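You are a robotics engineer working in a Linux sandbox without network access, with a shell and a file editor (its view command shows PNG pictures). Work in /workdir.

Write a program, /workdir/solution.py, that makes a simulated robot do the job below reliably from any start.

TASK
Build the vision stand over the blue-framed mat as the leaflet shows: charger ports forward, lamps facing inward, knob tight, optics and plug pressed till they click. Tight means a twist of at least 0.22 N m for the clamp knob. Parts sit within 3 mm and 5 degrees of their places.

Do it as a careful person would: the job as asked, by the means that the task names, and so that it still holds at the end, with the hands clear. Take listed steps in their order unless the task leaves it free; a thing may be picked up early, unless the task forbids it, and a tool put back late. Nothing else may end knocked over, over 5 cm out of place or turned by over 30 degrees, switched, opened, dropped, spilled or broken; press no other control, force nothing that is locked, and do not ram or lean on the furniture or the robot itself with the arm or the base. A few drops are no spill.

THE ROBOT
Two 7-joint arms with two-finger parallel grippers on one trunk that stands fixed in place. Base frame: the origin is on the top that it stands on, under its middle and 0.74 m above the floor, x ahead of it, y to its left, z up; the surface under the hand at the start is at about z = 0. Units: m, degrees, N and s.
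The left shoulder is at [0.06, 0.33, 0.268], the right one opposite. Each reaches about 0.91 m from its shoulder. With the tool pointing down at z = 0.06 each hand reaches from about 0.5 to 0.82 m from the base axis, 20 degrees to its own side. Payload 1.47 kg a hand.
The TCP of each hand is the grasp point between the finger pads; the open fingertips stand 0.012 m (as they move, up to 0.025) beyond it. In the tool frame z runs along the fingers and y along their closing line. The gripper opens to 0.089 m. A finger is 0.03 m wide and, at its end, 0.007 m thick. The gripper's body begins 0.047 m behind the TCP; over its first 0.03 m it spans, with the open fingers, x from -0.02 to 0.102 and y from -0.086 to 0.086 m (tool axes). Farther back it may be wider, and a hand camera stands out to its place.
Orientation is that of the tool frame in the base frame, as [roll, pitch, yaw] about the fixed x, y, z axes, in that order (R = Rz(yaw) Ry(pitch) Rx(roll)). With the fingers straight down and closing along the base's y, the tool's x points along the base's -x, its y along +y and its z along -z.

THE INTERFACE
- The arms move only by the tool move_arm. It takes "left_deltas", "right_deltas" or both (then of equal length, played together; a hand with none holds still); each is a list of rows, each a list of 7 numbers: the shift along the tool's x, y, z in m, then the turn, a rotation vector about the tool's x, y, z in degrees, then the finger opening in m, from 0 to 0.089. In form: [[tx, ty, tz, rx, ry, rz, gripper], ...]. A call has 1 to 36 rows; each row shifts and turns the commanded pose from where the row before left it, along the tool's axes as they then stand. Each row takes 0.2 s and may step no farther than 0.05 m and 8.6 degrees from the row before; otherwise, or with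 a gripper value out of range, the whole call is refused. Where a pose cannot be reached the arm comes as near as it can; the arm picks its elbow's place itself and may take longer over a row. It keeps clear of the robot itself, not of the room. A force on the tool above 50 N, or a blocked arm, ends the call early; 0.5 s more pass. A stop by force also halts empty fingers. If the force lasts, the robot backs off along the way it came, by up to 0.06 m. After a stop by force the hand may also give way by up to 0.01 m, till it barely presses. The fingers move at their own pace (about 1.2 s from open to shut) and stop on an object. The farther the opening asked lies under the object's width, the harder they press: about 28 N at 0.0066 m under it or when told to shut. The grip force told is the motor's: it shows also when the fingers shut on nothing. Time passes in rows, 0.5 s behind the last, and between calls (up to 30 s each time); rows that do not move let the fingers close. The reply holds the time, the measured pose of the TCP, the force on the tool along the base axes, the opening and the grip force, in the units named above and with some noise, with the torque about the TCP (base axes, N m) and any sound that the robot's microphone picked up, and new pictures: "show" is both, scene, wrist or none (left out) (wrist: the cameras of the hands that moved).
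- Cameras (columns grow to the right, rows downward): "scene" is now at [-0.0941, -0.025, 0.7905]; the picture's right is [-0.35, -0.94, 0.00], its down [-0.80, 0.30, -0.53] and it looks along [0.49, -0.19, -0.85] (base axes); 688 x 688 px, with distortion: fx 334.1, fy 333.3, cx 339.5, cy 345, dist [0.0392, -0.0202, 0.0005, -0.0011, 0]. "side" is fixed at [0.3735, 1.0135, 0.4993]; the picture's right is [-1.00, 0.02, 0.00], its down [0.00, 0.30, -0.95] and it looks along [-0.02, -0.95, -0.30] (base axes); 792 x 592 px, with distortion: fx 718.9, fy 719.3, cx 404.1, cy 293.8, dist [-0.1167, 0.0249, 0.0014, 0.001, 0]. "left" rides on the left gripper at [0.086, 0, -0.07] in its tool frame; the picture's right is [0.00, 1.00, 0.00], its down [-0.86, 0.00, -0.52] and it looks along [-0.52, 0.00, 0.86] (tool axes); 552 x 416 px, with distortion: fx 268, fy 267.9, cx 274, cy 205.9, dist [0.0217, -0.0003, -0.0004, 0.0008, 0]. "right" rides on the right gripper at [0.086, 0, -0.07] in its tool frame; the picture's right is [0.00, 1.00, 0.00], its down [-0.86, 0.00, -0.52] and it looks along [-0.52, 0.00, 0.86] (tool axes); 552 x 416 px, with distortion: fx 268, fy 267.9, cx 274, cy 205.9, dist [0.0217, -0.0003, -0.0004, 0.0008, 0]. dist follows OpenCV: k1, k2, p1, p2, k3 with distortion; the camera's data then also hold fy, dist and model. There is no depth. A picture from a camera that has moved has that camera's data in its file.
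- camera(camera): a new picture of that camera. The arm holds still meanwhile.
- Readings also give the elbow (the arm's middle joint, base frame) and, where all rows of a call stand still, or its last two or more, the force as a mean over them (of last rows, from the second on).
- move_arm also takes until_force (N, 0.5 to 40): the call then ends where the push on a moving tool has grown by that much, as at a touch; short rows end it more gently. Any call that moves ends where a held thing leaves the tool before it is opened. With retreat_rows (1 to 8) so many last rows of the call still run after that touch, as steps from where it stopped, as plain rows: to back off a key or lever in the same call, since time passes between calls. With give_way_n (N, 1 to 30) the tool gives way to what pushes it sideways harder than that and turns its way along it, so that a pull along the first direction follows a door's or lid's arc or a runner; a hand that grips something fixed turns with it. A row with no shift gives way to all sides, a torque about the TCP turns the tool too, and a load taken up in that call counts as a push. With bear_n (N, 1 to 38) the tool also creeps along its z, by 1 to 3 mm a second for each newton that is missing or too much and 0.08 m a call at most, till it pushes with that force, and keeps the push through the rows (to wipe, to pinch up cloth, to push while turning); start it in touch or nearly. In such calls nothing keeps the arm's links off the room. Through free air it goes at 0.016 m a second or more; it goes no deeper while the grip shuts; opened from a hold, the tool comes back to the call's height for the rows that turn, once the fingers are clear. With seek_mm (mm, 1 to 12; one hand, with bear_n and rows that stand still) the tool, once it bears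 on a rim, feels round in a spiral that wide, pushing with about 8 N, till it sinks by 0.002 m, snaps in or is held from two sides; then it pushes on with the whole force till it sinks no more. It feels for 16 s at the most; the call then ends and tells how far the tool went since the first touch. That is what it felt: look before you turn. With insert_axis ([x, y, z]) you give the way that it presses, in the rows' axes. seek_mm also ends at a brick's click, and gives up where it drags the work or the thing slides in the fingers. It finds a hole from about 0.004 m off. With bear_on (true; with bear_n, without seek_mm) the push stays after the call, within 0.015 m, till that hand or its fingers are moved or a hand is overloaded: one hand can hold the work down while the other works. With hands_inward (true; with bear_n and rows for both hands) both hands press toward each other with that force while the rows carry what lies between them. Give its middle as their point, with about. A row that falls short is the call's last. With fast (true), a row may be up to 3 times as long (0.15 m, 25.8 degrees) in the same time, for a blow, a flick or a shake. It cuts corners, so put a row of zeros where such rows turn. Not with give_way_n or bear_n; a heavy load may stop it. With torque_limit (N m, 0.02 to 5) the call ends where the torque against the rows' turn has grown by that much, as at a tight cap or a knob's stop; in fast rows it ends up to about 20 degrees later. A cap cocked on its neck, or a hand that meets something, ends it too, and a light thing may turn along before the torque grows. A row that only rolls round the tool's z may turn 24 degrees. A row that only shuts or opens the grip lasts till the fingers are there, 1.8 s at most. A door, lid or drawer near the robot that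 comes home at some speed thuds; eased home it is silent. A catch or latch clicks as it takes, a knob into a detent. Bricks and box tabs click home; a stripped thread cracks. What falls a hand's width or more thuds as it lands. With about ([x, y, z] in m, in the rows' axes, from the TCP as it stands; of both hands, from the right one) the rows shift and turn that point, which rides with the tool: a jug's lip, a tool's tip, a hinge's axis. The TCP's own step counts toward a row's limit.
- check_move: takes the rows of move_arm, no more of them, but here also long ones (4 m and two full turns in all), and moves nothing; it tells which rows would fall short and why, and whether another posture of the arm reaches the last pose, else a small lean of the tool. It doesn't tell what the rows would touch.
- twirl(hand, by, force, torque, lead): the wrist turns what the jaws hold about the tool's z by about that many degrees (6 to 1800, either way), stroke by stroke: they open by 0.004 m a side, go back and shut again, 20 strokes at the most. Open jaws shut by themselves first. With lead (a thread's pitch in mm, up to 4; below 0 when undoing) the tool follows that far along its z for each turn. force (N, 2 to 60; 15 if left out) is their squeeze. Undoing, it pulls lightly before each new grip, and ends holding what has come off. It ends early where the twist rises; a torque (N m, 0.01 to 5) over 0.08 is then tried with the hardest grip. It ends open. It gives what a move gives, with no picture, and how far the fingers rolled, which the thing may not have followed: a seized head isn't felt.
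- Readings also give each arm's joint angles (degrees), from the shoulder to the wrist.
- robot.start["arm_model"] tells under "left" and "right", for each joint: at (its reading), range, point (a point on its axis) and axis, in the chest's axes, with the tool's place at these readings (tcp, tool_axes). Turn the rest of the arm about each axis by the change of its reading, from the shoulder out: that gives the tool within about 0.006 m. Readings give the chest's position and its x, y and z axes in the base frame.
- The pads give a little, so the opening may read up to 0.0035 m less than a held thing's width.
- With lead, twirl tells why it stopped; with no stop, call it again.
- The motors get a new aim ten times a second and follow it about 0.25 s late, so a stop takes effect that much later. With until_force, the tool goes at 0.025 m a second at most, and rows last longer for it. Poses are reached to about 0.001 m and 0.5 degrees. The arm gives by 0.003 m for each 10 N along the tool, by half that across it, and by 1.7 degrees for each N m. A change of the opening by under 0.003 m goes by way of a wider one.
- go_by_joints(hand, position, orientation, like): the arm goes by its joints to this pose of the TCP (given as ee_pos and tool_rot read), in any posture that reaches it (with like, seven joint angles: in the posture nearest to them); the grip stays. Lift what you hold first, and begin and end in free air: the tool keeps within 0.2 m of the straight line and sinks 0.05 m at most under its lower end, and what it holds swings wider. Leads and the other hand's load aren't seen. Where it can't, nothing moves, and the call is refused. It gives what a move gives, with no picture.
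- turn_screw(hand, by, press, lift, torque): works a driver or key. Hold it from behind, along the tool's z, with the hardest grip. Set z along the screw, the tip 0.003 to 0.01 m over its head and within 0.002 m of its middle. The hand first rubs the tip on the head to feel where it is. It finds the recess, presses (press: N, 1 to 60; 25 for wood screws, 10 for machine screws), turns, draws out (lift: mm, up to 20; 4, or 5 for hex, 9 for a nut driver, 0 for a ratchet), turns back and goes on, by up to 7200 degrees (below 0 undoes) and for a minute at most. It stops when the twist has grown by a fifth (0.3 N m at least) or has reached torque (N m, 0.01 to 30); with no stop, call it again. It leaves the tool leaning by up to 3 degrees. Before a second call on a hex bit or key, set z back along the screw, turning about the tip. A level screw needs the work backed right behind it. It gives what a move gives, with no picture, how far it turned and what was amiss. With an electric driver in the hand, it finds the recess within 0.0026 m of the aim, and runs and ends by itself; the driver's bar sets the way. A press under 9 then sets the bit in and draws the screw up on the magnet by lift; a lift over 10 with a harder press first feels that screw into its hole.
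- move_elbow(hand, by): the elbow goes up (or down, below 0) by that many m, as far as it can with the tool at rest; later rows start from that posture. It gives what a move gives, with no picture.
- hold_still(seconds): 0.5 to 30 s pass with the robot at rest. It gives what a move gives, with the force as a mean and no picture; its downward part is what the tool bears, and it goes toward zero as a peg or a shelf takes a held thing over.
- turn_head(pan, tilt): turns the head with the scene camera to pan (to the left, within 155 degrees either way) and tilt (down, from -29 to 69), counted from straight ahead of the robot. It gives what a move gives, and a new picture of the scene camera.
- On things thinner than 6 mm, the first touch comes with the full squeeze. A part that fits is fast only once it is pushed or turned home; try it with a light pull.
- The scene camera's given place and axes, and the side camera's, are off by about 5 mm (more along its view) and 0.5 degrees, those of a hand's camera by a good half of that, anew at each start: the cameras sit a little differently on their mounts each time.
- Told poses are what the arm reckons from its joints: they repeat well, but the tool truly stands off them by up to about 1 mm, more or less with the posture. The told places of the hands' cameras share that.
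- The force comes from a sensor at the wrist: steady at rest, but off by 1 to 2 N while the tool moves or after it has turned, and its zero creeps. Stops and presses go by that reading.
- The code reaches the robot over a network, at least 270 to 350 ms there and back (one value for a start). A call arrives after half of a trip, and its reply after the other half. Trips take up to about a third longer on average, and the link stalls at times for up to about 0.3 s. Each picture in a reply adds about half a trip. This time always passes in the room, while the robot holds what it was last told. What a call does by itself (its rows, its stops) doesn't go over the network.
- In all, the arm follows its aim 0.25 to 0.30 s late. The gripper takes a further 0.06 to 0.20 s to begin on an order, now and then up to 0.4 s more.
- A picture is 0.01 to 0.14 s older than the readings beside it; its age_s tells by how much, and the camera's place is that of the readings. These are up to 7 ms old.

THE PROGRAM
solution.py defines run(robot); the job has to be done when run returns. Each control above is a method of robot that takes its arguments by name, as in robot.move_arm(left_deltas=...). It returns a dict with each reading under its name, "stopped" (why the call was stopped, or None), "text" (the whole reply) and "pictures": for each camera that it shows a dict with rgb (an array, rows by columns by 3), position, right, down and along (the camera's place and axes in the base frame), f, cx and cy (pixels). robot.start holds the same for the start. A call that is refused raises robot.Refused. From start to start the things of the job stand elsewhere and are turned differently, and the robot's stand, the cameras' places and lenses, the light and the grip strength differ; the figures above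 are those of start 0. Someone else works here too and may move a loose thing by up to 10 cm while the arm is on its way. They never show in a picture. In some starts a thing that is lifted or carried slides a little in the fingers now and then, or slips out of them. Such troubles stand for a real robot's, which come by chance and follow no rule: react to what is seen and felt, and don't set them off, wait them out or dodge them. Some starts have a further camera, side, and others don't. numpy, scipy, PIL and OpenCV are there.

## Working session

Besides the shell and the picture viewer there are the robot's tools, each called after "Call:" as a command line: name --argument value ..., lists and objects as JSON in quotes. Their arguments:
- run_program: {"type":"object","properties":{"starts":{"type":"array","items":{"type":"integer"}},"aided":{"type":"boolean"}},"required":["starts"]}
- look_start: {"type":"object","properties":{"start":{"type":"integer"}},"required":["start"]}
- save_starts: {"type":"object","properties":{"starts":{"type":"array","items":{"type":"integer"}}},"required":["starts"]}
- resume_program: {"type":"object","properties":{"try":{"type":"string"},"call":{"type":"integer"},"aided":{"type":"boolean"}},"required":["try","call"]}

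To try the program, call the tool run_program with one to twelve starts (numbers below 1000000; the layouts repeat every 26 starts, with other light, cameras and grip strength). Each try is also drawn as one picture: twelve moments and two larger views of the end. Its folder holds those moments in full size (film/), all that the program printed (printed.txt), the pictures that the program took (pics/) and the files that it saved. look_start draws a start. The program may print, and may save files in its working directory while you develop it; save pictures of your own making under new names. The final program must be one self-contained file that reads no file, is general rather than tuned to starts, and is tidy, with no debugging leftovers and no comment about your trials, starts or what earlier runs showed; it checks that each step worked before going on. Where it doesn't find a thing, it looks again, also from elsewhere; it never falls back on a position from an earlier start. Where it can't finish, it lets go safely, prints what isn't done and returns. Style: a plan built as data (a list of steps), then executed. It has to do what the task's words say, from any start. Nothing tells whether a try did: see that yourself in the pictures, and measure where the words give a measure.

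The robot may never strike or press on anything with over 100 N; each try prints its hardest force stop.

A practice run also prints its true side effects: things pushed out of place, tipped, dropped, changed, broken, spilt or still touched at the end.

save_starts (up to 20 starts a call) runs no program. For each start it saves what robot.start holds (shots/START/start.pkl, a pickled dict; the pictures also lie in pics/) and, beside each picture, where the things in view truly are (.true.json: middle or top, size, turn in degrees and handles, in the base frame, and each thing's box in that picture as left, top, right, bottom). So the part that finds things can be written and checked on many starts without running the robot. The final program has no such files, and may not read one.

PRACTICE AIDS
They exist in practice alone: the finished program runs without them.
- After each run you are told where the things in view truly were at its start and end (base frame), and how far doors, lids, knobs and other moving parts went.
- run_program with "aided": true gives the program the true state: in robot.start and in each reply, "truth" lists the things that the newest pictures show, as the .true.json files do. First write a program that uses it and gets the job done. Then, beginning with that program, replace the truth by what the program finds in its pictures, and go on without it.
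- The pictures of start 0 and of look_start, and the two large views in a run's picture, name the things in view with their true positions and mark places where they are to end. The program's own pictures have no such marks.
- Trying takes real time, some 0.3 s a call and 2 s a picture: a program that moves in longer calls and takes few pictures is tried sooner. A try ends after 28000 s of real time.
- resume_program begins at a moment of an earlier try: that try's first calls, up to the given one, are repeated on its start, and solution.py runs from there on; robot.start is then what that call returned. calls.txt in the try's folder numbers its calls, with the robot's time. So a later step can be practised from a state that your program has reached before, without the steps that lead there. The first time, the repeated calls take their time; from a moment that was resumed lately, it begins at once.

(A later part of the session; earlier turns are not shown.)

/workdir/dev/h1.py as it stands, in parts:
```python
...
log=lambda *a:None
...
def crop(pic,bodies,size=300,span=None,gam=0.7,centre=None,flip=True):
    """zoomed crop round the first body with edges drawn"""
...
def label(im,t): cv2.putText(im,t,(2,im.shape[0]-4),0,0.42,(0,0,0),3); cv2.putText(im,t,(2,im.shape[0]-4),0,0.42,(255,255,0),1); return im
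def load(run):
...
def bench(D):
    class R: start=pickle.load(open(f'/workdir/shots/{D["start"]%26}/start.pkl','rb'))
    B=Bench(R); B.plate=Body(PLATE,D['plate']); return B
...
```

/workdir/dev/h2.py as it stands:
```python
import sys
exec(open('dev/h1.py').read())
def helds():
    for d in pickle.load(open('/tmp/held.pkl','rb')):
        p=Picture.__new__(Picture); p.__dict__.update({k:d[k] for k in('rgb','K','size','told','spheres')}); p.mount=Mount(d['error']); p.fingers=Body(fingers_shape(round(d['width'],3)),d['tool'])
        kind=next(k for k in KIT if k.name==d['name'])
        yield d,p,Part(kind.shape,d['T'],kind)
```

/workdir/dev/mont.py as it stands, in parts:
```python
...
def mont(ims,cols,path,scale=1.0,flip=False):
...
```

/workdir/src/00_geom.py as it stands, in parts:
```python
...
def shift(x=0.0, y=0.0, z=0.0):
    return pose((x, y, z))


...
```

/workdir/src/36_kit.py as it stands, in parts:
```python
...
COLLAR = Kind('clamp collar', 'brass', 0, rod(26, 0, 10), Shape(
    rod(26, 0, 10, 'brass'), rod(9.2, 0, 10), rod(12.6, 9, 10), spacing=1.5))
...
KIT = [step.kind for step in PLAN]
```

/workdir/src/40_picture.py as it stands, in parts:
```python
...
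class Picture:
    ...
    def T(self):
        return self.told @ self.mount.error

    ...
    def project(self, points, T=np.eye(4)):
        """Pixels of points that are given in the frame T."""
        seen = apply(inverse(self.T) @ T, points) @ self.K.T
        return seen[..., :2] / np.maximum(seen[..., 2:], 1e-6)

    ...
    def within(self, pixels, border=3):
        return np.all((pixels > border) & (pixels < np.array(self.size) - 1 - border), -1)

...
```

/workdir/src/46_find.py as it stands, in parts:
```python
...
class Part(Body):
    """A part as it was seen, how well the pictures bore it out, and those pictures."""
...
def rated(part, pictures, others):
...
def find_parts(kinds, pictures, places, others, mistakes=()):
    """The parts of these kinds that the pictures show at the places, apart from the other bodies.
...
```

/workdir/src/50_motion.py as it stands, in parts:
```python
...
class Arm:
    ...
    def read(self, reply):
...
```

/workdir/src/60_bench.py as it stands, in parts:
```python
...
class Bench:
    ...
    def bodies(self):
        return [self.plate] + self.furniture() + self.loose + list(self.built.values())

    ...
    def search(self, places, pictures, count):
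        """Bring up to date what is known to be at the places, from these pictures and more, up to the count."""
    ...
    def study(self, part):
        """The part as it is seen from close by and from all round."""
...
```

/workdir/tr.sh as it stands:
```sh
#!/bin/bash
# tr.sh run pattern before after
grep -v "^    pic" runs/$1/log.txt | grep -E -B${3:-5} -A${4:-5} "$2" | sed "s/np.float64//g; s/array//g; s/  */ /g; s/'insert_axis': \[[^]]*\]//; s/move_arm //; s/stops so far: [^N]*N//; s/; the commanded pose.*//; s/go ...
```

```bash
cd /workdir && export OMP_NUM_THREADS=1 OPENBLAS_NUM_THREADS=1; W=900 ./tr.sh 028_start26 "^found" 0 0 | grep -v "^--"; W=200 ./tr.sh 028_start26 "^study clamp" 0 0 | grep -v "^--" | head -5; grep -B3 -m1 "^study clamp collar" runs/028_start26/log.txt | grep pic; cat src/45_search.py src/46_find.py src/35_parts.py
```

```text
found 18 [('part nest', (0.75), ([ 314., -376., 7.]), 0), ('column', (0.7), ([ 508., -463., 84.]), 0), ('clamp collar', (0.7), ([502., -5., 5.]), 0), ('clamp knob', (0.67), ([427., 69., 11.]), 0), ('side lamp', (0.66), ([ 190., -264., 32.]), 0), ('ring light', (0.65), ([ 417., -491., 14.]), 0), ('radio plug', (0.64), ([582., 73., 17.]), 0), ('side lamp', (0.63), ([161., 27., 32.]), 0), ('camera arm', (0.58), ([ 445., -380., 9.]), 0), ('camera', (0.52), ([ 196., -127., 18.]), 0), ('green peg', (0.51), ([108., -99., 15.]), 0), ('lens', (0.49), ([ 137., -399., 21.]), 0), ('black peg', (0.49), ([ 125., -241., 15.]), 0), ('yellow peg', (0.49), ([ 494., -174., 15.]), 0), ('purple pin', (0.48), ([ 495., -299., 19.]), 0), ('charger', (0.46), ([ 264., -463., 16.]), 0), ('red peg', (0.51), ([483., -50., 8.]), 90)]
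found 4 []
found 11 [('red peg', (0.49), ([468., -86., 8.]), 90), ('clamp collar', (0.36), ([257., 167., 15.]), 57)]
found 4 [('red peg', (0.4), ([455., -89., 11.]), 111)]
found 4 []
found 11 [('red peg', (0.28), ([ 271., -146., 25.]), 90)]
found 4 [('red peg', (0.54), ([ 243., -186., 24.]), 90)]
study clamp collar 4 [(0.28), (0.45)] [ 0.01 32.87] 90 [269.01 158.25 13.06] ('TRUE', [0.502, -0.005, 0.005], -19.0, 0, [0.0, 0.01])
study clamp collar 4 [(0.37), (0.43)] [0.02 5.46] 90 [249.17 162.6 13.02] ('TRUE', [0.502, -0.005, 0.005], -19.0, 0, [0.0, 0.01])
study clamp collar 4 [(0.35), (0.4)] [0. 0.6] 90 [250.07 166.27 12.9 ] ('TRUE', [0.502, -0.005, 0.005], -19.0, 0, [0.0, 0.01])
study clamp collar 4 [(0.32), (0.4)] [ 0.02 179.9 ] 90 [270.21 174.21 12.95] ('TRUE', [0.502, -0.005, 0.005], -19.0, 0, [0.0, 0.01])
study clamp collar 4 [(0.5), (0.48)] [ 0. 12.87] 103 [271.37 175.4 11.82] ('TRUE', [0.502, -0.005, 0.005], -19.0, 0, [0.0, 0.01])
    pic 167
# ---------------------------------------------------------------- finding shapes by colour

def directions(count):
    """Unit vectors spread evenly over the sphere."""
    z = 1 - (2 * np.arange(count) + 1) / count
    angle = np.arange(count) * np.pi * (3 - np.sqrt(5))
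    return np.c_[np.sqrt(1 - z * z) * np.cos(angle), np.sqrt(1 - z * z) * np.sin(angle), z]


def fair_picks(colours, count):
    """Indices spread over all points, of which those with a rare colour get more than their share."""
    weights = np.cumsum(np.sum(colours == colours[:, None], 1) ** -0.55)
    return np.searchsorted(weights, (np.arange(count) * 0.618034 + 0.1) % 1 * weights[-1])


class Stencil:
    """Points on a shape that should show its colours, points beside it that should not, and its edges."""
    ways = directions(160)

    def __init__(self, shape):
        picks = fair_picks(shape.skin[2][::3], 90) * 3
        points, normals, colours = (values[picks] for values in shape.skin)
        rim, a, b, rim_colours = (values[fair_picks(shape.creases[3], 30)] for values in shape.creases)
        halo = np.r_[points[::2] + 3.5 * MM * normals[::2], rim + 2.5 * MM * (a + b)]
        halo_colours = np.r_[colours[::2], rim_colours]
        telling = ~np.isin(halo_colours, ('any', 'grey'))
        halo, halo_colours = halo[telling], halo_colours[telling]
        points, normals, colours = (values[colours != 'any'] for values in (points, normals, colours))
        self.middle, self.rim = points[colours != 'grey'].mean(0), thinned(shape.creases[0], 4 * MM)
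        self.points = np.insert(np.r_[points, halo], 3, 1, 1).T.astype(np.float32)
        self.colours = np.array([COLOURS.index(name) for name in np.r_[colours, halo_colours]])
        groups = np.r_[colours, ['halo'] * len(halo)]
        self.groups = (groups[:, None] == np.r_[np.unique(colours), ['halo']]).astype(np.float32)
        self.weights = np.array([np.r_[np.maximum(normals @ way - 0.1, 0) * ~shape.hides(points, 9 * way),
                                       ~shape.hides(halo - way, 9 * way, 1.5 * MM)]
                                 for way in self.ways], np.float32)
        self.edges = np.array([self.outline(shape, way) for way in self.ways], np.float32)

    @staticmethod
    def outline(shape, way):
        """Short pieces of the shape's outline as seen from that way, each as both its ends."""
        points, tangents, bounding, colours = shape.edges(9 * way)
        picks = np.flatnonzero(bounding)[fair_picks(colours[bounding], 44)]
        return np.insert(np.r_[points[picks], (points + MM * tangents)[picks]], 3, 1, 1).T

    @staticmethod
    def lookup(picture, poses, points):
        """Where the points fall in the picture, as complex numbers and as indices, and whether they show."""
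        u, v, depth = np.moveaxis((picture.K @ inverse(picture.T)[:3] @ poses).astype(np.float32) @ points, 1, 0)
        (columns, rows), depth = picture.size, np.maximum(depth, 1e-3)
        u, v = u / depth + 0.5, v / depth + 0.5
        inside = (u > 1) & (u < columns) & (v > 1) & (v < rows)
        index = (v.astype(np.int32) * columns + u.astype(np.int32)) * inside
        return u + 1j * v, index, inside & (picture.open_view.take(index) > 0)

    def match(self, poses, pictures):
        """How well the colours, and how well the edges, match at each of the poses (n, 4, 4), from 0 to 1."""
        middles = poses[:, :3, :3] @ self.middle + poses[:, :3, 3]
        matched, seen, expected = np.zeros((3, len(poses), self.groups.shape[1]))
        edges, edges_seen = 0, 1e-6
        for picture in pictures:
            way = np.einsum('nji,nj->ni', poses[:, :3, :3], picture.eye - middles)
            nearness, way = 1 / np.linalg.norm(way[0]), np.argmax(way @ self.ways.T, 1)
            _, index, shown = self.lookup(picture, poses, self.points)
            weights = self.weights[way] * shown
            expected = np.maximum(expected, nearness * (self.weights @ self.groups)[way])
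            seen += nearness * (weights @ self.groups)
            index = index + self.colours * picture.open_view.size
            matched += nearness / 255 * (weights * picture.colours.take(index) @ self.groups)
            pixels, index, shown = (np.split(values, 2, 1) for values in self.lookup(picture, poses, self.edges[way]))
            along = pixels[1] - pixels[0] + 1e-6
            agreement = ramp((picture.grain.take(index[0]) * along.conj() / along).real, 0.2, 0.85)
            edges += nearness * np.sum(shown[0] * agreement, 1)
            edges_seen += nearness * np.maximum(shown[0].sum(1), 8)
        share = matched / np.maximum(seen, 0.6 * expected + 1e-6)
        say = np.sqrt(expected[:, :-1]) + 1e-6
        inside = (np.sum(say * np.sqrt(share[:, :-1]), 1) / say.sum(1)) ** 2
        return inside * (1 - 0.8 * share[:, -1]), edges / edges_seen

    def scores(self, poses, pictures):
        colours, edges = self.match(poses, pictures)
        return np.sqrt(colours) * (0.1 + edges)

    def standing(self, poses, heights):
        """The poses, raised or lowered till the shape's lowest point is at these heights."""
        poses = poses.copy()
        poses[..., 2, 3] += heights - self.lowest(poses)
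        return poses

    def lowest(self, poses):
        return poses[..., 2, 3] + (poses[..., 2, :3] @ self.rim.T).min(-1)

    def climb(self, poses, pictures, spread, rounds=6, tries=40):
        """Improve each pose by shrinking random steps; the spread is in mm and degrees."""
        random = np.random.default_rng(0)
        spread = np.r_[np.array(spread[:3]) * MM, np.radians(spread[3:])]
        for shrink in 0.7 ** np.arange(rounds):
            steps = random.normal(size=(tries, 6)) * spread * shrink
            steps[0] = 0
            middles = poses[:, :3, :3] @ self.middle + poses[:, :3, 3]
            tried = np.repeat(poses[:, None], tries, 1)
            tried[..., :3, :3] = Rotation.from_rotvec(steps[:, 3:]).as_matrix() @ tried[..., :3, :3]
            tried[..., :3, 3] = middles[:, None] + steps[:, :3] - tried[..., :3, :3] @ self.middle
            tried = self.standing(tried, self.lowest(poses)[:, None] + steps[:, 2])
            scores = self.scores(tried.reshape(-1, 4, 4), pictures).reshape(len(poses), tries)
            poses = tried[np.arange(len(poses)), scores.argmax(1)]
        return poses, scores.max(1)


stencil_of = cache(Stencil)


def agreement(pictures, colour, heights, places, cell):
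    """A grid round the places, and for each of its points the share of the pictures that show the colour there."""
    (x0, y0), (x1, y1) = places[:, :2].min(0) - 0.06, places[:, :2].max(0) + 0.06
    grid = np.moveaxis(np.mgrid[x0:x1:cell, y0:y1:cell, 0:1], 0, -1)[:, :, 0] + np.mean(heights) * EZ
    total = seen = np.zeros(grid.shape[:2], np.float32)
    backward = cv2.WARP_INVERSE_MAP | cv2.INTER_LINEAR
    for picture in pictures:
        depth = ((grid - picture.eye) @ picture.T[:3, 2]).astype(np.float32)
        weight = (depth > 0.05) * ramp(depth, 1.1, 0.3)
        for height in heights:
            onto = picture.K @ inverse(picture.T)[:3] @ [[0, cell, x0], [cell, 0, y0], [0, 0, height], [0, 0, 1]]
            clear, shown = (cv2.warpPerspective(layer, onto, depth.shape[::-1], flags=backward)
                            for layer in (picture.open_view, picture.colours[COLOURS.index(colour)]))
            total, seen = total + weight * (clear * shown), seen + weight * clear
    return grid, total / (255 * (seen + 0.3))


def among(points, places):
    return cKDTree(places[:, :2]).query(points[:, :2])[0] < 0.025


def find_clutter(pictures, places):
    """Points over the places at which most pictures show a thing of any kind."""
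    layers = [agreement(pictures, 'thing', [height], places, 4 * MM) for height in np.arange(4 * MM, 0.05, 5 * MM)]
    points = np.vstack([grid[share > 0.72] for grid, share in layers])
    return points[among(points, places)]


def colour_spots(pictures, colour, heights, pattern, places):
    """Where among the places the pictures agree best on that pattern of points in that colour, at those heights."""
    cell = 3 * MM
    grid, share = agreement(pictures, colour, heights, places, cell)
    blur = 1 + 0.7 * pattern[:, :2].std() / cell
    bins = (np.arange(-int(6 * blur), int(6 * blur) + 2) - 0.5) * cell
    kernel = ndimage.gaussian_filter(np.histogram2d(*pattern[:, :2].T, bins)[0], 0.7)
    kernel -= 0.9 * ndimage.gaussian_filter(kernel, blur)
    spots = cv2.filter2D(share ** 2, -1, kernel / kernel.clip(0).sum())
    peaks = (spots == ndimage.maximum_filter(spots, 5)) & (spots > 0.01)
    peaks = grid[peaks][np.argsort(-spots[peaks])]
    return peaks[among(peaks, places)]


def find_plate(pictures):
    """The base plate, found by its blue frame and coloured rings, or None."""
    points, _, colours = PLATE.skin
    spots = colour_spots(pictures, 'blue', [DECK], points[colours == 'blue'], lattice((0, -0.7), (0.8, 0.7), 0.03))[:4]
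    if not len(spots):
        return None
    poses = np.array([pose(spot) @ turn(EZ, yaw) for spot in spots for yaw in range(0, 360, 15)])
    poses, scores = stencil_of(PLATE).climb(poses, pictures, (12, 12, 0, 0, 0, 8), rounds=8)
    return Body(PLATE, poses[scores.argmax()]) if scores.max() > 0.3 else None


LEAST_RATING, SURE = 0.2, 0.33


@dataclass(eq=False)
class Part(Body):
    """A part as it was seen, how well the pictures bore it out, and those pictures."""
    kind: Kind
    rating: float = 1.0
    pictures: tuple = ()
    studied: bool = False

    @property
    def tilt(self):
        return float(angle_between(self.T[:3, 2], EZ))

    @property
    def top_side(self):
        """The normal, in the part's axes, of that side of it which is most nearly on top."""
        up = self.T[2, :3]
        return unit(up * (abs(up) == abs(up).max() if self.kind.sides or abs(up[2]) > 0.75 else [1, 1, 0]))

    @property
    def level(self):
        return angle_between(self.top_side, self.T[2, :3]) < 1

    def at(self, T):
        return replace(self, T=T)

    def off(self, T):
        """By what distance and angle the part is off that pose, as far as its symmetry lets one tell."""
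        period = 360 / self.kind.sides if self.kind.sides else 1e-3
        spin = heading((inverse(T) @ self.T)[:, 0]) % period
        return (np.linalg.norm(self.middle - self.at(T).middle),
                max(angle_between(self.T[:3, 2], T[:3, 2]), min(spin, period - spin)))

    def collides(self, bodies):
        return any(np.mean(a.distance(b.cloud) < MM) > 0.3
                   for body in self.beside(bodies, 0) for a, b in ((self, body), (body, self)))

    def hover(self, bodies):
        """How far the part would drop till it met the table or one of the bodies; below zero if sunk in."""
        points = self.cloud
        drops = np.arange(-5 * MM, points[:, 2].min(), 0.5 * MM)
        met = np.zeros(len(drops), bool)
        for body in self.beside(bodies, 0.01):
            met |= np.mean(body.distance(points - drops[:, None, None] * EZ) < 0, 1) > 0.01
        return drops[met][0] * (not met[0]) if met.any() else points[:, 2].min()


def best_views(points, pictures, others, count=5):
    """The nearest pictures that show most of the points."""
    points = points[::len(points) // 25 + 1]
    nearest = sorted(pictures, key=lambda picture: np.linalg.norm(picture.eye - points.mean(0)))
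    return list(itertools.islice((p for p in nearest if p.shows(points, others).mean() > 0.4), count))


def rated(part, pictures, others):
    colour = stencil_of(part.shape).match(part.T[None], pictures)[0][0]
    edges = edge_support(part, pictures, others)
    sunk = [-body.distance(part.cloud).min() for body in part.beside(others, 0)
            if part.tilt > 1 or body.shape is not RACK]
    rests = ramp(max([abs(part.hover(others))] + sunk), 6 * MM, 2 * MM)
    return replace(part, rating=np.sqrt(colour) * edges * rests, pictures=tuple(pictures))


def levelled(part):
    """The part turned about its middle till its top side is level."""
    up = part.T[2, :3]
    square = turn(unit(np.cross(part.top_side, up)), angle_between(part.top_side, up))
    return part.at(part.T @ pose(part.shape.middle) @ square @ pose(-part.shape.middle))


def settle(part, pictures, others):
    """The part's pose made exact by the edges in the pictures that show it best."""
    def resting(part):
        return part.at(shift(z=-part.hover(others)) @ part.T)

    pictures, others = best_views(part.cloud, pictures, others), part.beside(others, 0.12)
    options = [replace(part, rating=0.0)]
    if len(pictures) > 1:
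        if part.tilt > 1:
            part = part.at(fit(part, pictures, (2, 2, 2, 9, 9, 9), others, (4, 3, 2, 2), search=8))
            options.append(rated(part, pictures, others))
            part = levelled(part)
        part = resting(part.at(fit(part, pictures, (3, 3, 3, 0, 0, 7), others, (3,), search=10)))
        options.append(rated(part.at(fit(part, pictures, (3, 3, 0.3, 0, 0, 8), others)), pictures, others))
    return max(options, key=lambda option: option.rating * (1 if option.level else 0.8))


def paint_match(part, pictures, others):
    """How well all that the pictures show of the part has the right colour, from 0 to 1."""
    points, normals, colours = (values[part.shape.skin[2] != 'any'] for values in part.shape.skin)
    points, normals = apply(part.T, points), normals @ part.T[:3, :3].T
    layers = np.array([COLOURS.index(colour) for colour in colours])
    matched = total = 0
    for picture in pictures:
        weights = np.sum(unit(picture.eye - points) * normals, 1) - 0.15
        seen = np.flatnonzero(weights > 0)
        seen = seen[picture.shows(points[seen], others + [part])]
        columns, rows = np.round(picture.project(points[seen])).astype(int).T
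        matched += weights[seen] @ picture.colours[layers[seen], rows, columns]
        total += weights[seen].sum()
    return matched / 255 / (total + 1)


def oriented(part, pictures, others):
    """The part in that quarter turn about its own axis which suits its edges and its prints best."""
    @cache
    def fitted(angle):
        return fit(part.at(part.T @ turn(EZ, angle)), pictures, (2, 2, 0.3, 0, 0, 3), others, search=6)

    def suits(angle):
        turned = part.at(fitted(angle % 180) @ turn(EZ, angle - angle % 180))
        paint = paint_match(turned, pictures, others) if part.kind.sides == 1 else 0
        return edge_support(turned, pictures, others) + 3 * paint

    pictures, others = best_views(part.cloud, pictures, others), part.beside(others, 0.12)
    if part.kind not in TWO_FACED or not pictures:
        return part
    square = np.ptp((part.shape.high - part.shape.low)[:2]) < 5 * MM
    return part.at(part.T @ turn(EZ, max(range(0, 360 // part.kind.sides, 90 if square else 180), key=suits)))


def supports(point, bodies):
    """The heights at which a part near the point may rest."""
    raised = any(body.distance(np.r_[point[:2], DECK / 2][None])[0] < 5 * MM for body in bodies)
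    return (0, DECK / 3, DECK) if raised else (0,)


def sightings(kind, pictures, places, others, upright):
    """The best guesses at where a part of this kind stands upright, or lies in some other way."""
    stencil, middle, size = stencil_of(kind.shape), kind.patch.mean(0), np.ptp(kind.patch, axis=0)
    attitudes = kind.attitudes([0] if upright else [50, 90, 120, 180]) @ pose(-middle)
    pattern = np.vstack([apply(T, kind.patch[::len(attitudes)]) for T in attitudes])
    reach = 2 * MM + size.max() / 10
    offsets = lattice((-reach, -reach), (reach + MM, reach + MM), reach / (1 + reach // 0.006)) if upright else [0]
    spots = []
    for support in (0, DECK):
        heights = support + (middle[2] if upright else size.min() / 2)
        heights = heights + size[2] * (np.linspace(-0.4, 0.4, 6) if upright and size[2] > 0.05 else np.zeros(1))
        some = colour_spots(pictures, kind.colour, heights, pattern, places)
        spots.extend(some[np.all([body.distance(some) > 2 * MM for body in others], 0)][:14 if upright else 8])
    starts = []
    for spot in thinned(np.reshape(spots, (-1, 3)), 0.012):
        if near := best_views(spot + 4 * MM * directions(9), pictures, others, 4):
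            poses = np.vstack([pose(spot + offset) @ attitudes for offset in offsets])
            poses = np.vstack([stencil.standing(poses, support) for support in supports(spot, others)])
            scores = stencil.scores(poses, near)
            starts.append((scores.max(), poses[np.argsort(-scores)[:3 if upright else 8]], near))
    spread = (3, 3, 1.5, 0, 0, 8) if upright else (2.5, 2.5, 0.7, 9, 9, 14)
    guesses = [guess for _, poses, near in sorted(starts, key=lambda start: -start[0])[:7]
               for guess in zip(*stencil.climb(poses, near, spread, rounds=7, tries=30))]
    found = []
    for T, score in sorted(guesses, key=lambda guess: -guess[1]):
        part = Part(kind.shape, T, kind)
        twins = sum(np.linalg.norm(part.middle - other.middle) < 0.01 for other in found)
        if score > 0.3 and len(found) < 5 and twins < 2 and not part.collides(others):
            found.append(settle(part, pictures, others))
    return found


def find_parts(kinds, pictures, places, others, mistakes=()):
    """The parts of these kinds that the pictures show at the places, apart from the other bodies.

    A guess counts for less where an earlier one has turned out to be a mistake.
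    """
    def guess(kind, others, upright):
        for part in sightings(kind, pictures, places, others, upright):
            doubts = sum(old.kind is kind and part.off(old.T)[0] < 8 * MM for old in mistakes)
            yield replace(part, rating=part.rating * 0.75 ** doubts)

    def choose(least):
        chosen = []
        for part in sorted(guesses, key=lambda part: -part.rating * (1 if part.tilt < 1 else 0.8)):
            wanted = kinds.count(part.kind) > sum(other.kind is part.kind for other in chosen)
            if wanted and part.rating > least and not part.collides(chosen):
                chosen.append(part)
        return chosen

    guesses = [part for kind in Counter(kinds) for part in guess(kind, others, True)]
    sure = choose(0.55)
    for kind in Counter(kinds) - Counter(part.kind for part in sure):
        guesses += [*guess(kind, others + sure, False), *(guess(kind, others + sure, True) if sure else ())]
    return choose(LEAST_RATING)


# ---------------------------------------------------------------- the kit

DECK = 16 * MM
PEG_HOLES = {'black': (62, -62), 'yellow': (62, 62), 'green': (-62, -62), 'red': (-62, 62)}
PLATE = Shape(
    Prism((239.6, 219.6), -16, -0.5, 'grey', (25, 0), 5),
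    Prism((112, 112), -0.2, 0, 'blue'), Prism((68, 68), -0.2, 0),
    *(rod(20.8, -0.2, 0, colour, at) for colour, at in PEG_HOLES.items()),
    *(rod(9, -13, 0, at=at) for at in PEG_HOLES.values()),
    Prism((17.2, 11.2), -13, -0.5, at=(0, 93)), Prism((17.2, 11.2), -13, -0.5, at=(0, -93)),
    Prism((47.6, 53.6), -0.5, 41.5, 'dark', (113, 0)), Prism((31, 31), -0.5, 40, at=(113, 0)),
    Prism((34, 34), 39.5, 41.5, at=(113, 0)),
    rod(6, -0.5, 4.5, 'any', (18, 0)), rod(6, -0.5, 4.5, 'any', (-18, 0)), spacing=3)

# The furniture of the workplace, in the base plate's frame: x away from the robot, origin on the mat.
LEAFLET = Shape(Prism((310, 420), -30, 0, 'any'), spacing=5)
RACK = Shape(Prism((240, 88), 0, 14, 'any', corner=5), spacing=4)
FURNITURE = [
    (RACK, shift(-0.005, 0.19, -DECK)),
    (LEAFLET, shift(0.202, 0, -DECK) @ turn(EY, -60.5) @ shift(0.155)),
    (Shape(Prism((60, 400), 0, 130, 'any'), spacing=8), shift(0.335, 0, -DECK)),
    (Shape(Prism((130, 300), 0, 60, 'any', (-120, 50)), Prism((180, 400), 0, 70, 'any'),
           Prism((130, 360), 0, 180, 'any', (20, 20)), Prism((80, 360), 0, 320, 'any', (50, 20)), spacing=8),
     shift(0.3, 0.59, -DECK)),
]
WALL = shift(0.403) @ turn(EY, -90)
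BERTH = np.array([-0.012, 0, 0.008])  # Kept from the leaflets, on top of the usual gaps, when passing them.
TABLE_LOW, TABLE_HIGH = np.array([-0.39, -0.335]), np.array([0.39, 0.48])
```

View /workdir/runs/028_start26/film.png

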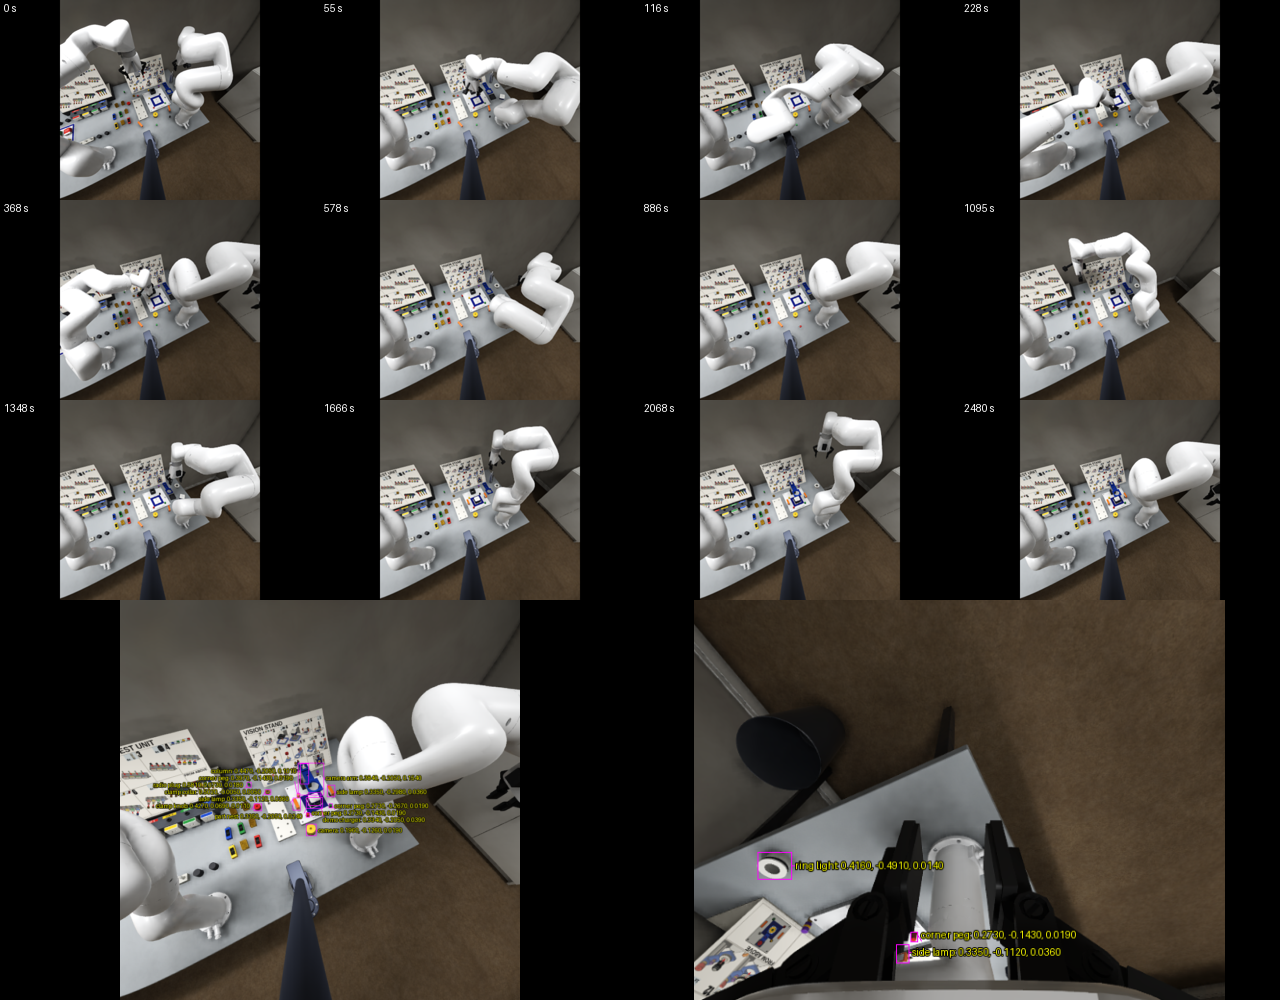

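```bash
cd /workdir && export OMP_NUM_THREADS=1 OPENBLAS_NUM_THREADS=1; grep -E "^(found|TROUBLE|STEP)|^    pic" runs/028_start26/log.txt | cut -c1-40 | awk '/pic/{p=$2;next}{print p, $0}' | head -14; cat > /tmp/a.py <<'E'
exec(open('dev/h2.py').read())
D=load('runs/028_start26'); P=D['pics']
c=Part(COLLAR.shape,shift(.502,-.005),COLLAR)
import re
idx=[]; last=0
for l in open('runs/028_start26/log.txt'):
    if l.startswith('    pic'): last=int(l.split()[1])
    if l.startswith('found'): idx.append(last)
ims=[]
for i in range(idx[1]-3,idx[2]+1):
    if P[i].within(P[i].project(c.middle)): ims.append(label(crop(P[i],[c],260,span=0.05),str(i)+' %.2f'%rated(c,[P[i]],[]).rating))
    print(i,[t['centre'] for t in P[i].truth if 'collar' in t['name']],end='; ')
mont(ims,5,'pics/a.png')
E
python3 /tmp/a.py
```

```text
17 found 18 [('part nest', np.float64(0.75)
18 STEP black peg 4.5 left 0 Grasp -30 285 
26 STEP yellow peg 2.1 left 0 Grasp 0 285 [
30 STEP green peg 1.0 left 0 Grasp 0 75 [0.
38 STEP red peg 10.2 left 0 Grasp -30 255 [
40 TROUBLE the left arm was stopped: stoppe
44 found 4 []
55 found 11 [('red peg', np.float64(0.49), 
59 STEP red peg 17.5 left 0 Pinch 0 270.030
61 TROUBLE the fingers did not get round th
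65 STEP red peg 23.1 right 0 Pinch 0 270.03
67 TROUBLE the red peg is not where it was
71 found 4 [('red peg', np.float64(0.4), ar
75 STEP red peg 23.2 left 0 Pinch 0 90.0308
41 [[0.502, -0.005, 0.005]]; 42 [[0.502, -0.005, 0.005]]; 43 [[0.502, -0.005, 0.005]]; 44 [[0.502, -0.005, 0.005]]; 45 [[0.502, -0.005, 0.005]]; 46 [[0.502, -0.005, 0.005]]; 47 [[0.502, -0.005, 0.005]]; 48 [[0.502, -0.005, 0.005]]; 49 [[0.502, -0.005, 0.005]]; 50 [[0.502, -0.005, 0.005]]; 51 [[0.502, -0.005, 0.005]]; 52 [[0.502, -0.005, 0.005]]; 53 [[0.502, -0.005, 0.005]]; 54 [[0.502, -0.005, 0.005]]; 55 [[0.502, -0.005, 0.005]]; 
```

View /workdir/pics/a.png

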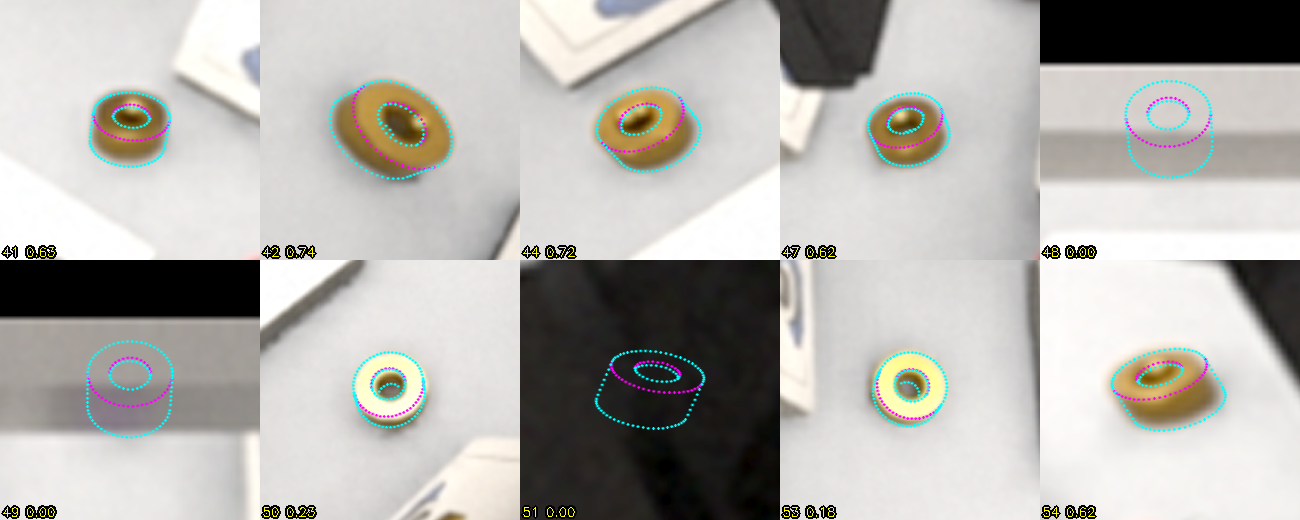

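```bash
cd /workdir && for r in 028_start2 028_start26 028_start4; do echo == $r; W=135 ./tr.sh $r "^ *#.*held thing left" 3 0 | sed 's/F \[[^]]*\]//'; done; W=170 ./tr.sh 028_start2 "^(STEP|TROUBLE|study|found)" 0 0 | grep -v "^--" | sed -n '/STEP clamp knob/,$p'
```

```text
== 028_start2
 #472 r 3r t 1397.1 p [ 458.9 -479.9 26.6]  w 40.0 24.0 
width 0.6
 #473 r 3r {'until_force': 15} t 1398.6 p [ 458.4 -479.2 42.2]  w 28.8 0.1 
 #474 r 8r t 1399.7 p [ 458.3 -479.2 41.9]  w 28.8 0.1 stopped in row 1 (right hand): the held thing left the tool
--
width -1.2
 #526 r 3r {'until_force': 15} t 1522.8 p [534.5 -17.8 46.8]  w 32.8 21.0 
 #527 r 8r t 1525.3 p [533.9 -17.8 132.5]  w 32.8 20.7 
 #528 J r t 1528.0 p [ 512.3 -170.9 216.3]  w 23.5 0.0 dq73 q[ 51 2 -32 117 2 61 98] heard: thud stopped (right hand):
--
width -0.4
 #659 r 3r {'until_force': 15} t 1842.9 p [ 445. -560.1 58.3]  w 35.6 21.1 
 #660 r 8r t 1845.4 p [ 444. -558.7 143.3]  w 35.6 21.2 
 #661 J r t 1847.8 p [ 302.8 -517.9 143.5]  w 25.5 0.1 dq0 q[-21 -26 -17 156 -10 50 -7] heard: thud stopped (right hand)
== 028_start26
 #167 J l t 496.7 p [ 396.3 -154.2 266. ]  w 15.7 18.4 dq0 q[ 2 20 49 101 20 55 23]
 #168 J l t 499.5 p [ 278.4 -123. 346.9]  w 15.7 18.7 dq1 q[ 29 -12 24 117 33 58 115]
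 #169 J l t 500.9 p [ 278.9 -123. 246.8]  w 15.7 19.0 dq1 q[ 31 -7 26 129 38 44 107]
 #170 l 12r t 503.5 p [ 278.2 -123.6 149.6]  w 6.4 0.1 heard: thud stopped in row 10 (left hand): the held thing left th
--
 #347 l 18r t 1005.2 p [154.1 -0.5 230.7]  w 15.7 21.2 
 #348 J l t 1007.5 p [220.4 -21.6 378.8]  w 15.7 21.0 dq1 q[-59 64 127 135 -14 58 -41]
 #349 J l t 1009.5 p [ 279. -121.5 242.8]  w 15.7 21.3 dq2 q[-44 54 97 147 -14 7 -53]
 #350 l 15r t 1012.5 p [ 278.7 -120.6 138. ]  w 5.5 0.2 heard: thud stopped in row 11 (left hand): the held thing lef
--
 #414 l 11r t 1182.5 p [ 284.8 -125. 225. ]  w 14.5 18.2 
 #415 J l t 1185.4 p [ 388.5 -178.9 319.5]  w 14.5 18.4 dq1 q[-19 49 82 99 9 52 -72]
 #416 J l t 1188.2 p [ 304.2 -167.8 230.5]  w 14.5 18.8 dq1 q[ 6 18 52 108 21 55 21]
 #417 J l t 1191.5 p [ 278.4 -122.9 346.4]  w 5.2 0.1 dq1 q[ 30 -12 24 117 33 58 114] heard: thud stopped (left hand): t
== 028_start4
 #260 J r t 793.5 p [ 345. -178.8 282.2]  w 60.0 25.0 dq3 q[-48 14 78 105 -2 111 37] stops so far: 1
 #261 J r t 795.8 p [ 341.8 -202.3 326.8]  w 60.0 25.2 dq3 q[-96 35 133 119 -14 98 44] stops so far: 1
 #262 J r t 797.2 p [ 341.3 -201.8 225.7]  w 60.0 25.1 dq3 q[-97 35 127 134 -18 82 43] stops so far: 1
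 #263 r 11r t 800.5 p [ 342.5 -202.5 85.8]  w 50.0 0.1 heard: thud stops so far: 1 stopped in row 11 (right hand): the h
STEP clamp knob 0.9 right 0 Grasp 0 165 [0. 0. 6.] Seat 0 0 0 MB467
TROUBLE the right arm was stopped: stopped (right hand): the held thing left the tool
found 4 [('clamp knob', (0.59), ([ 496., -315., 17.]), 90)]
study clamp knob 3 [(0.7), (0.69)] [0. 3.41] 90 [ 496.6 -315.48 16.73] ('TRUE', [0.498, -0.317, 0.017], 26.0, 90, [0.0, 0.035])
STEP ring light 6.1 right 0 Grasp 0 165 [2.5 0. 8. ] Spare None 0 0 MB469
STEP lens 4.5 right 0 Grasp 0 150 [ 0. 0. 10.] Spare None 0 0 MB471
STEP lens 5.0 right 0 Grasp 0 150 [ 0. 0. 10.] Spare None 0 0 MB472
STEP lens 5.0 right 0 Grasp 0 150 [ 0. 0. 10.] Spare None 0 0 MB473
STEP lens 5.0 right 0 Grasp 0 150 [ 0. 0. 10.] Spare None 0 0 MB473
STEP lens 5.0 right 0 Grasp 0 150 [ 0. 0. 10.] Spare None 0 0 MB473
STEP lens 5.0 right 0 Grasp 0 150 [ 0. 0. 10.] Spare None 0 0 MB473
TROUBLE the right arm was stopped: stopped (right hand): the held thing left the tool
STEP radio plug 8.3 left 0 Grasp -30 120 [ 0. 0. 10.] Spare None 0 0 MB473
TROUBLE the fingers missed the radio plug
STEP camera 15.1 right 0 Grasp -30 165 [-10. 0. -2.] Spare None 0 0 MB474
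STEP purple pin 6.6 right 0 Grasp 0 0 [ 0. 0. 10.] Spare None 0 0 MB474
STEP purple pin 7.1 right 0 Grasp 0 150 [ 0. 0. 10.] Spare None 0 0 MB474
```

```bash
cd /workdir && export OMP_NUM_THREADS=1 OPENBLAS_NUM_THREADS=1; cat >> dev/h2.py <<'E'
import re
def events(run,pat):
    last=0
    for l in open('runs/'+run+'/log.txt'):
        if l.startswith('    pic'): last=int(l.split()[1])
        elif re.search(pat,l): yield last,l
def kind_of(n): return next(k for k in KIT if k.name.endswith(n))
E
cat > /tmp/a.py <<'E'
exec(open('dev/h2.py').read())
ims=[]
for run,name,pos,which in (('028_start5','green peg',(.258,.074,.008),1),('028_start4','nest',(0.146, 0.023, 0.03),2),('028_start4','nest',(0.145, 0.06, 0.03),4),('028_start4','nest',(0.144, -0.021, 0.03),5)):
    D=load('runs/'+run); P=D['pics']; B=bench(D); k=kind_of(name)
    i=list(events(run,'^study.*'+name))[which][0]; pics=P[i-3:i+1]
    f=find_parts([k],pics,np.array([pos]),B.bodies())
    print(i,[(p.rating,p.middle*1e3,p.tilt,p.T[:3,2]) for p in f])
    ims+=[label(crop(p,f if 'peg' in name else [],320,span=0.04 if 'peg' in name else .055,centre=np.array(pos),gam=0.5),str(i)) for p in pics]
mont(ims,4,'pics/a.png')
E
python3 /tmp/a.py; cat dev/t_gr.py
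```

```text
41 [(np.float64(0.4067324594153612), array([257.37,  75.37,   7.92]), 89.99999999998134, array([-0.13, -0.99,  0.  ]))]
75 [(np.float64(0.4673868569439128), array([144.67,  23.09,  30.97]), 89.635404527814, array([0.7 , 0.71, 0.01]))]
89 [(np.float64(0.476456951095237), array([142.92,  61.63,  30.12]), 89.99999999999997, array([-0.01,  1.  ,  0.  ]))]
100 [(np.float64(0.5442011139951498), array([142.34, -19.54,  30.26]), 89.99999999999999, array([-0.,  1.,  0.]))]
exec(open('dev/h1.py').read())
K={k.name:k for k in KIT}
log=lambda *a:None
for s in sys.argv[2:]:
    D=load(f'runs/013_start{s}' if s!='2' else 'runs/012_start2'); B=bench(D); B.__class__=Builder; P=B.table_points()
    B.loose=[Part(K[n].shape,T,K[n],1,(),True) for n,T,r in pickle.load(open(f'/tmp/found{s}.pkl','rb'))]
    B.things=find_clutter(D['pics'],P); B.calibrated=list(B.arms)
    for a in B.arms: a.q=REST.copy(); a.waiting=a.spheres(a.q)[0]
    for st in PLAN[:int(sys.argv[1])]:
      for _ in range(4):
        t0=time.time()
        try: m=B.choose(st,[])
        except Trouble as e: print(s,e,'%.1fs'%(time.time()-t0)); m=None; break
        p=m.source.part
        if m.cost>4.5 or time.time()-t0>8: print(s,p.kind.name,round(p.tilt),'%.1fs'%(time.time()-t0),'%.1f'%m.cost,m.arm.name,m.flip,type(m.take).__name__,m.take.pitch,m.give.azimuth,OFFSETS[m.index][::2]*1e3,m.source.opening(m.take,m.index),type(m.target).__name__,getattr(m.target,'lift',None),round(m.target.part.tilt),flush=True)
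        B.forget(p)
        if isinstance(m.target,Seat): break
        B.loose.append(m.target.part); B.set_aside.add(p.kind)
      B.built[st]=Part(st.kind.shape,B.goal(st),st.kind)
```

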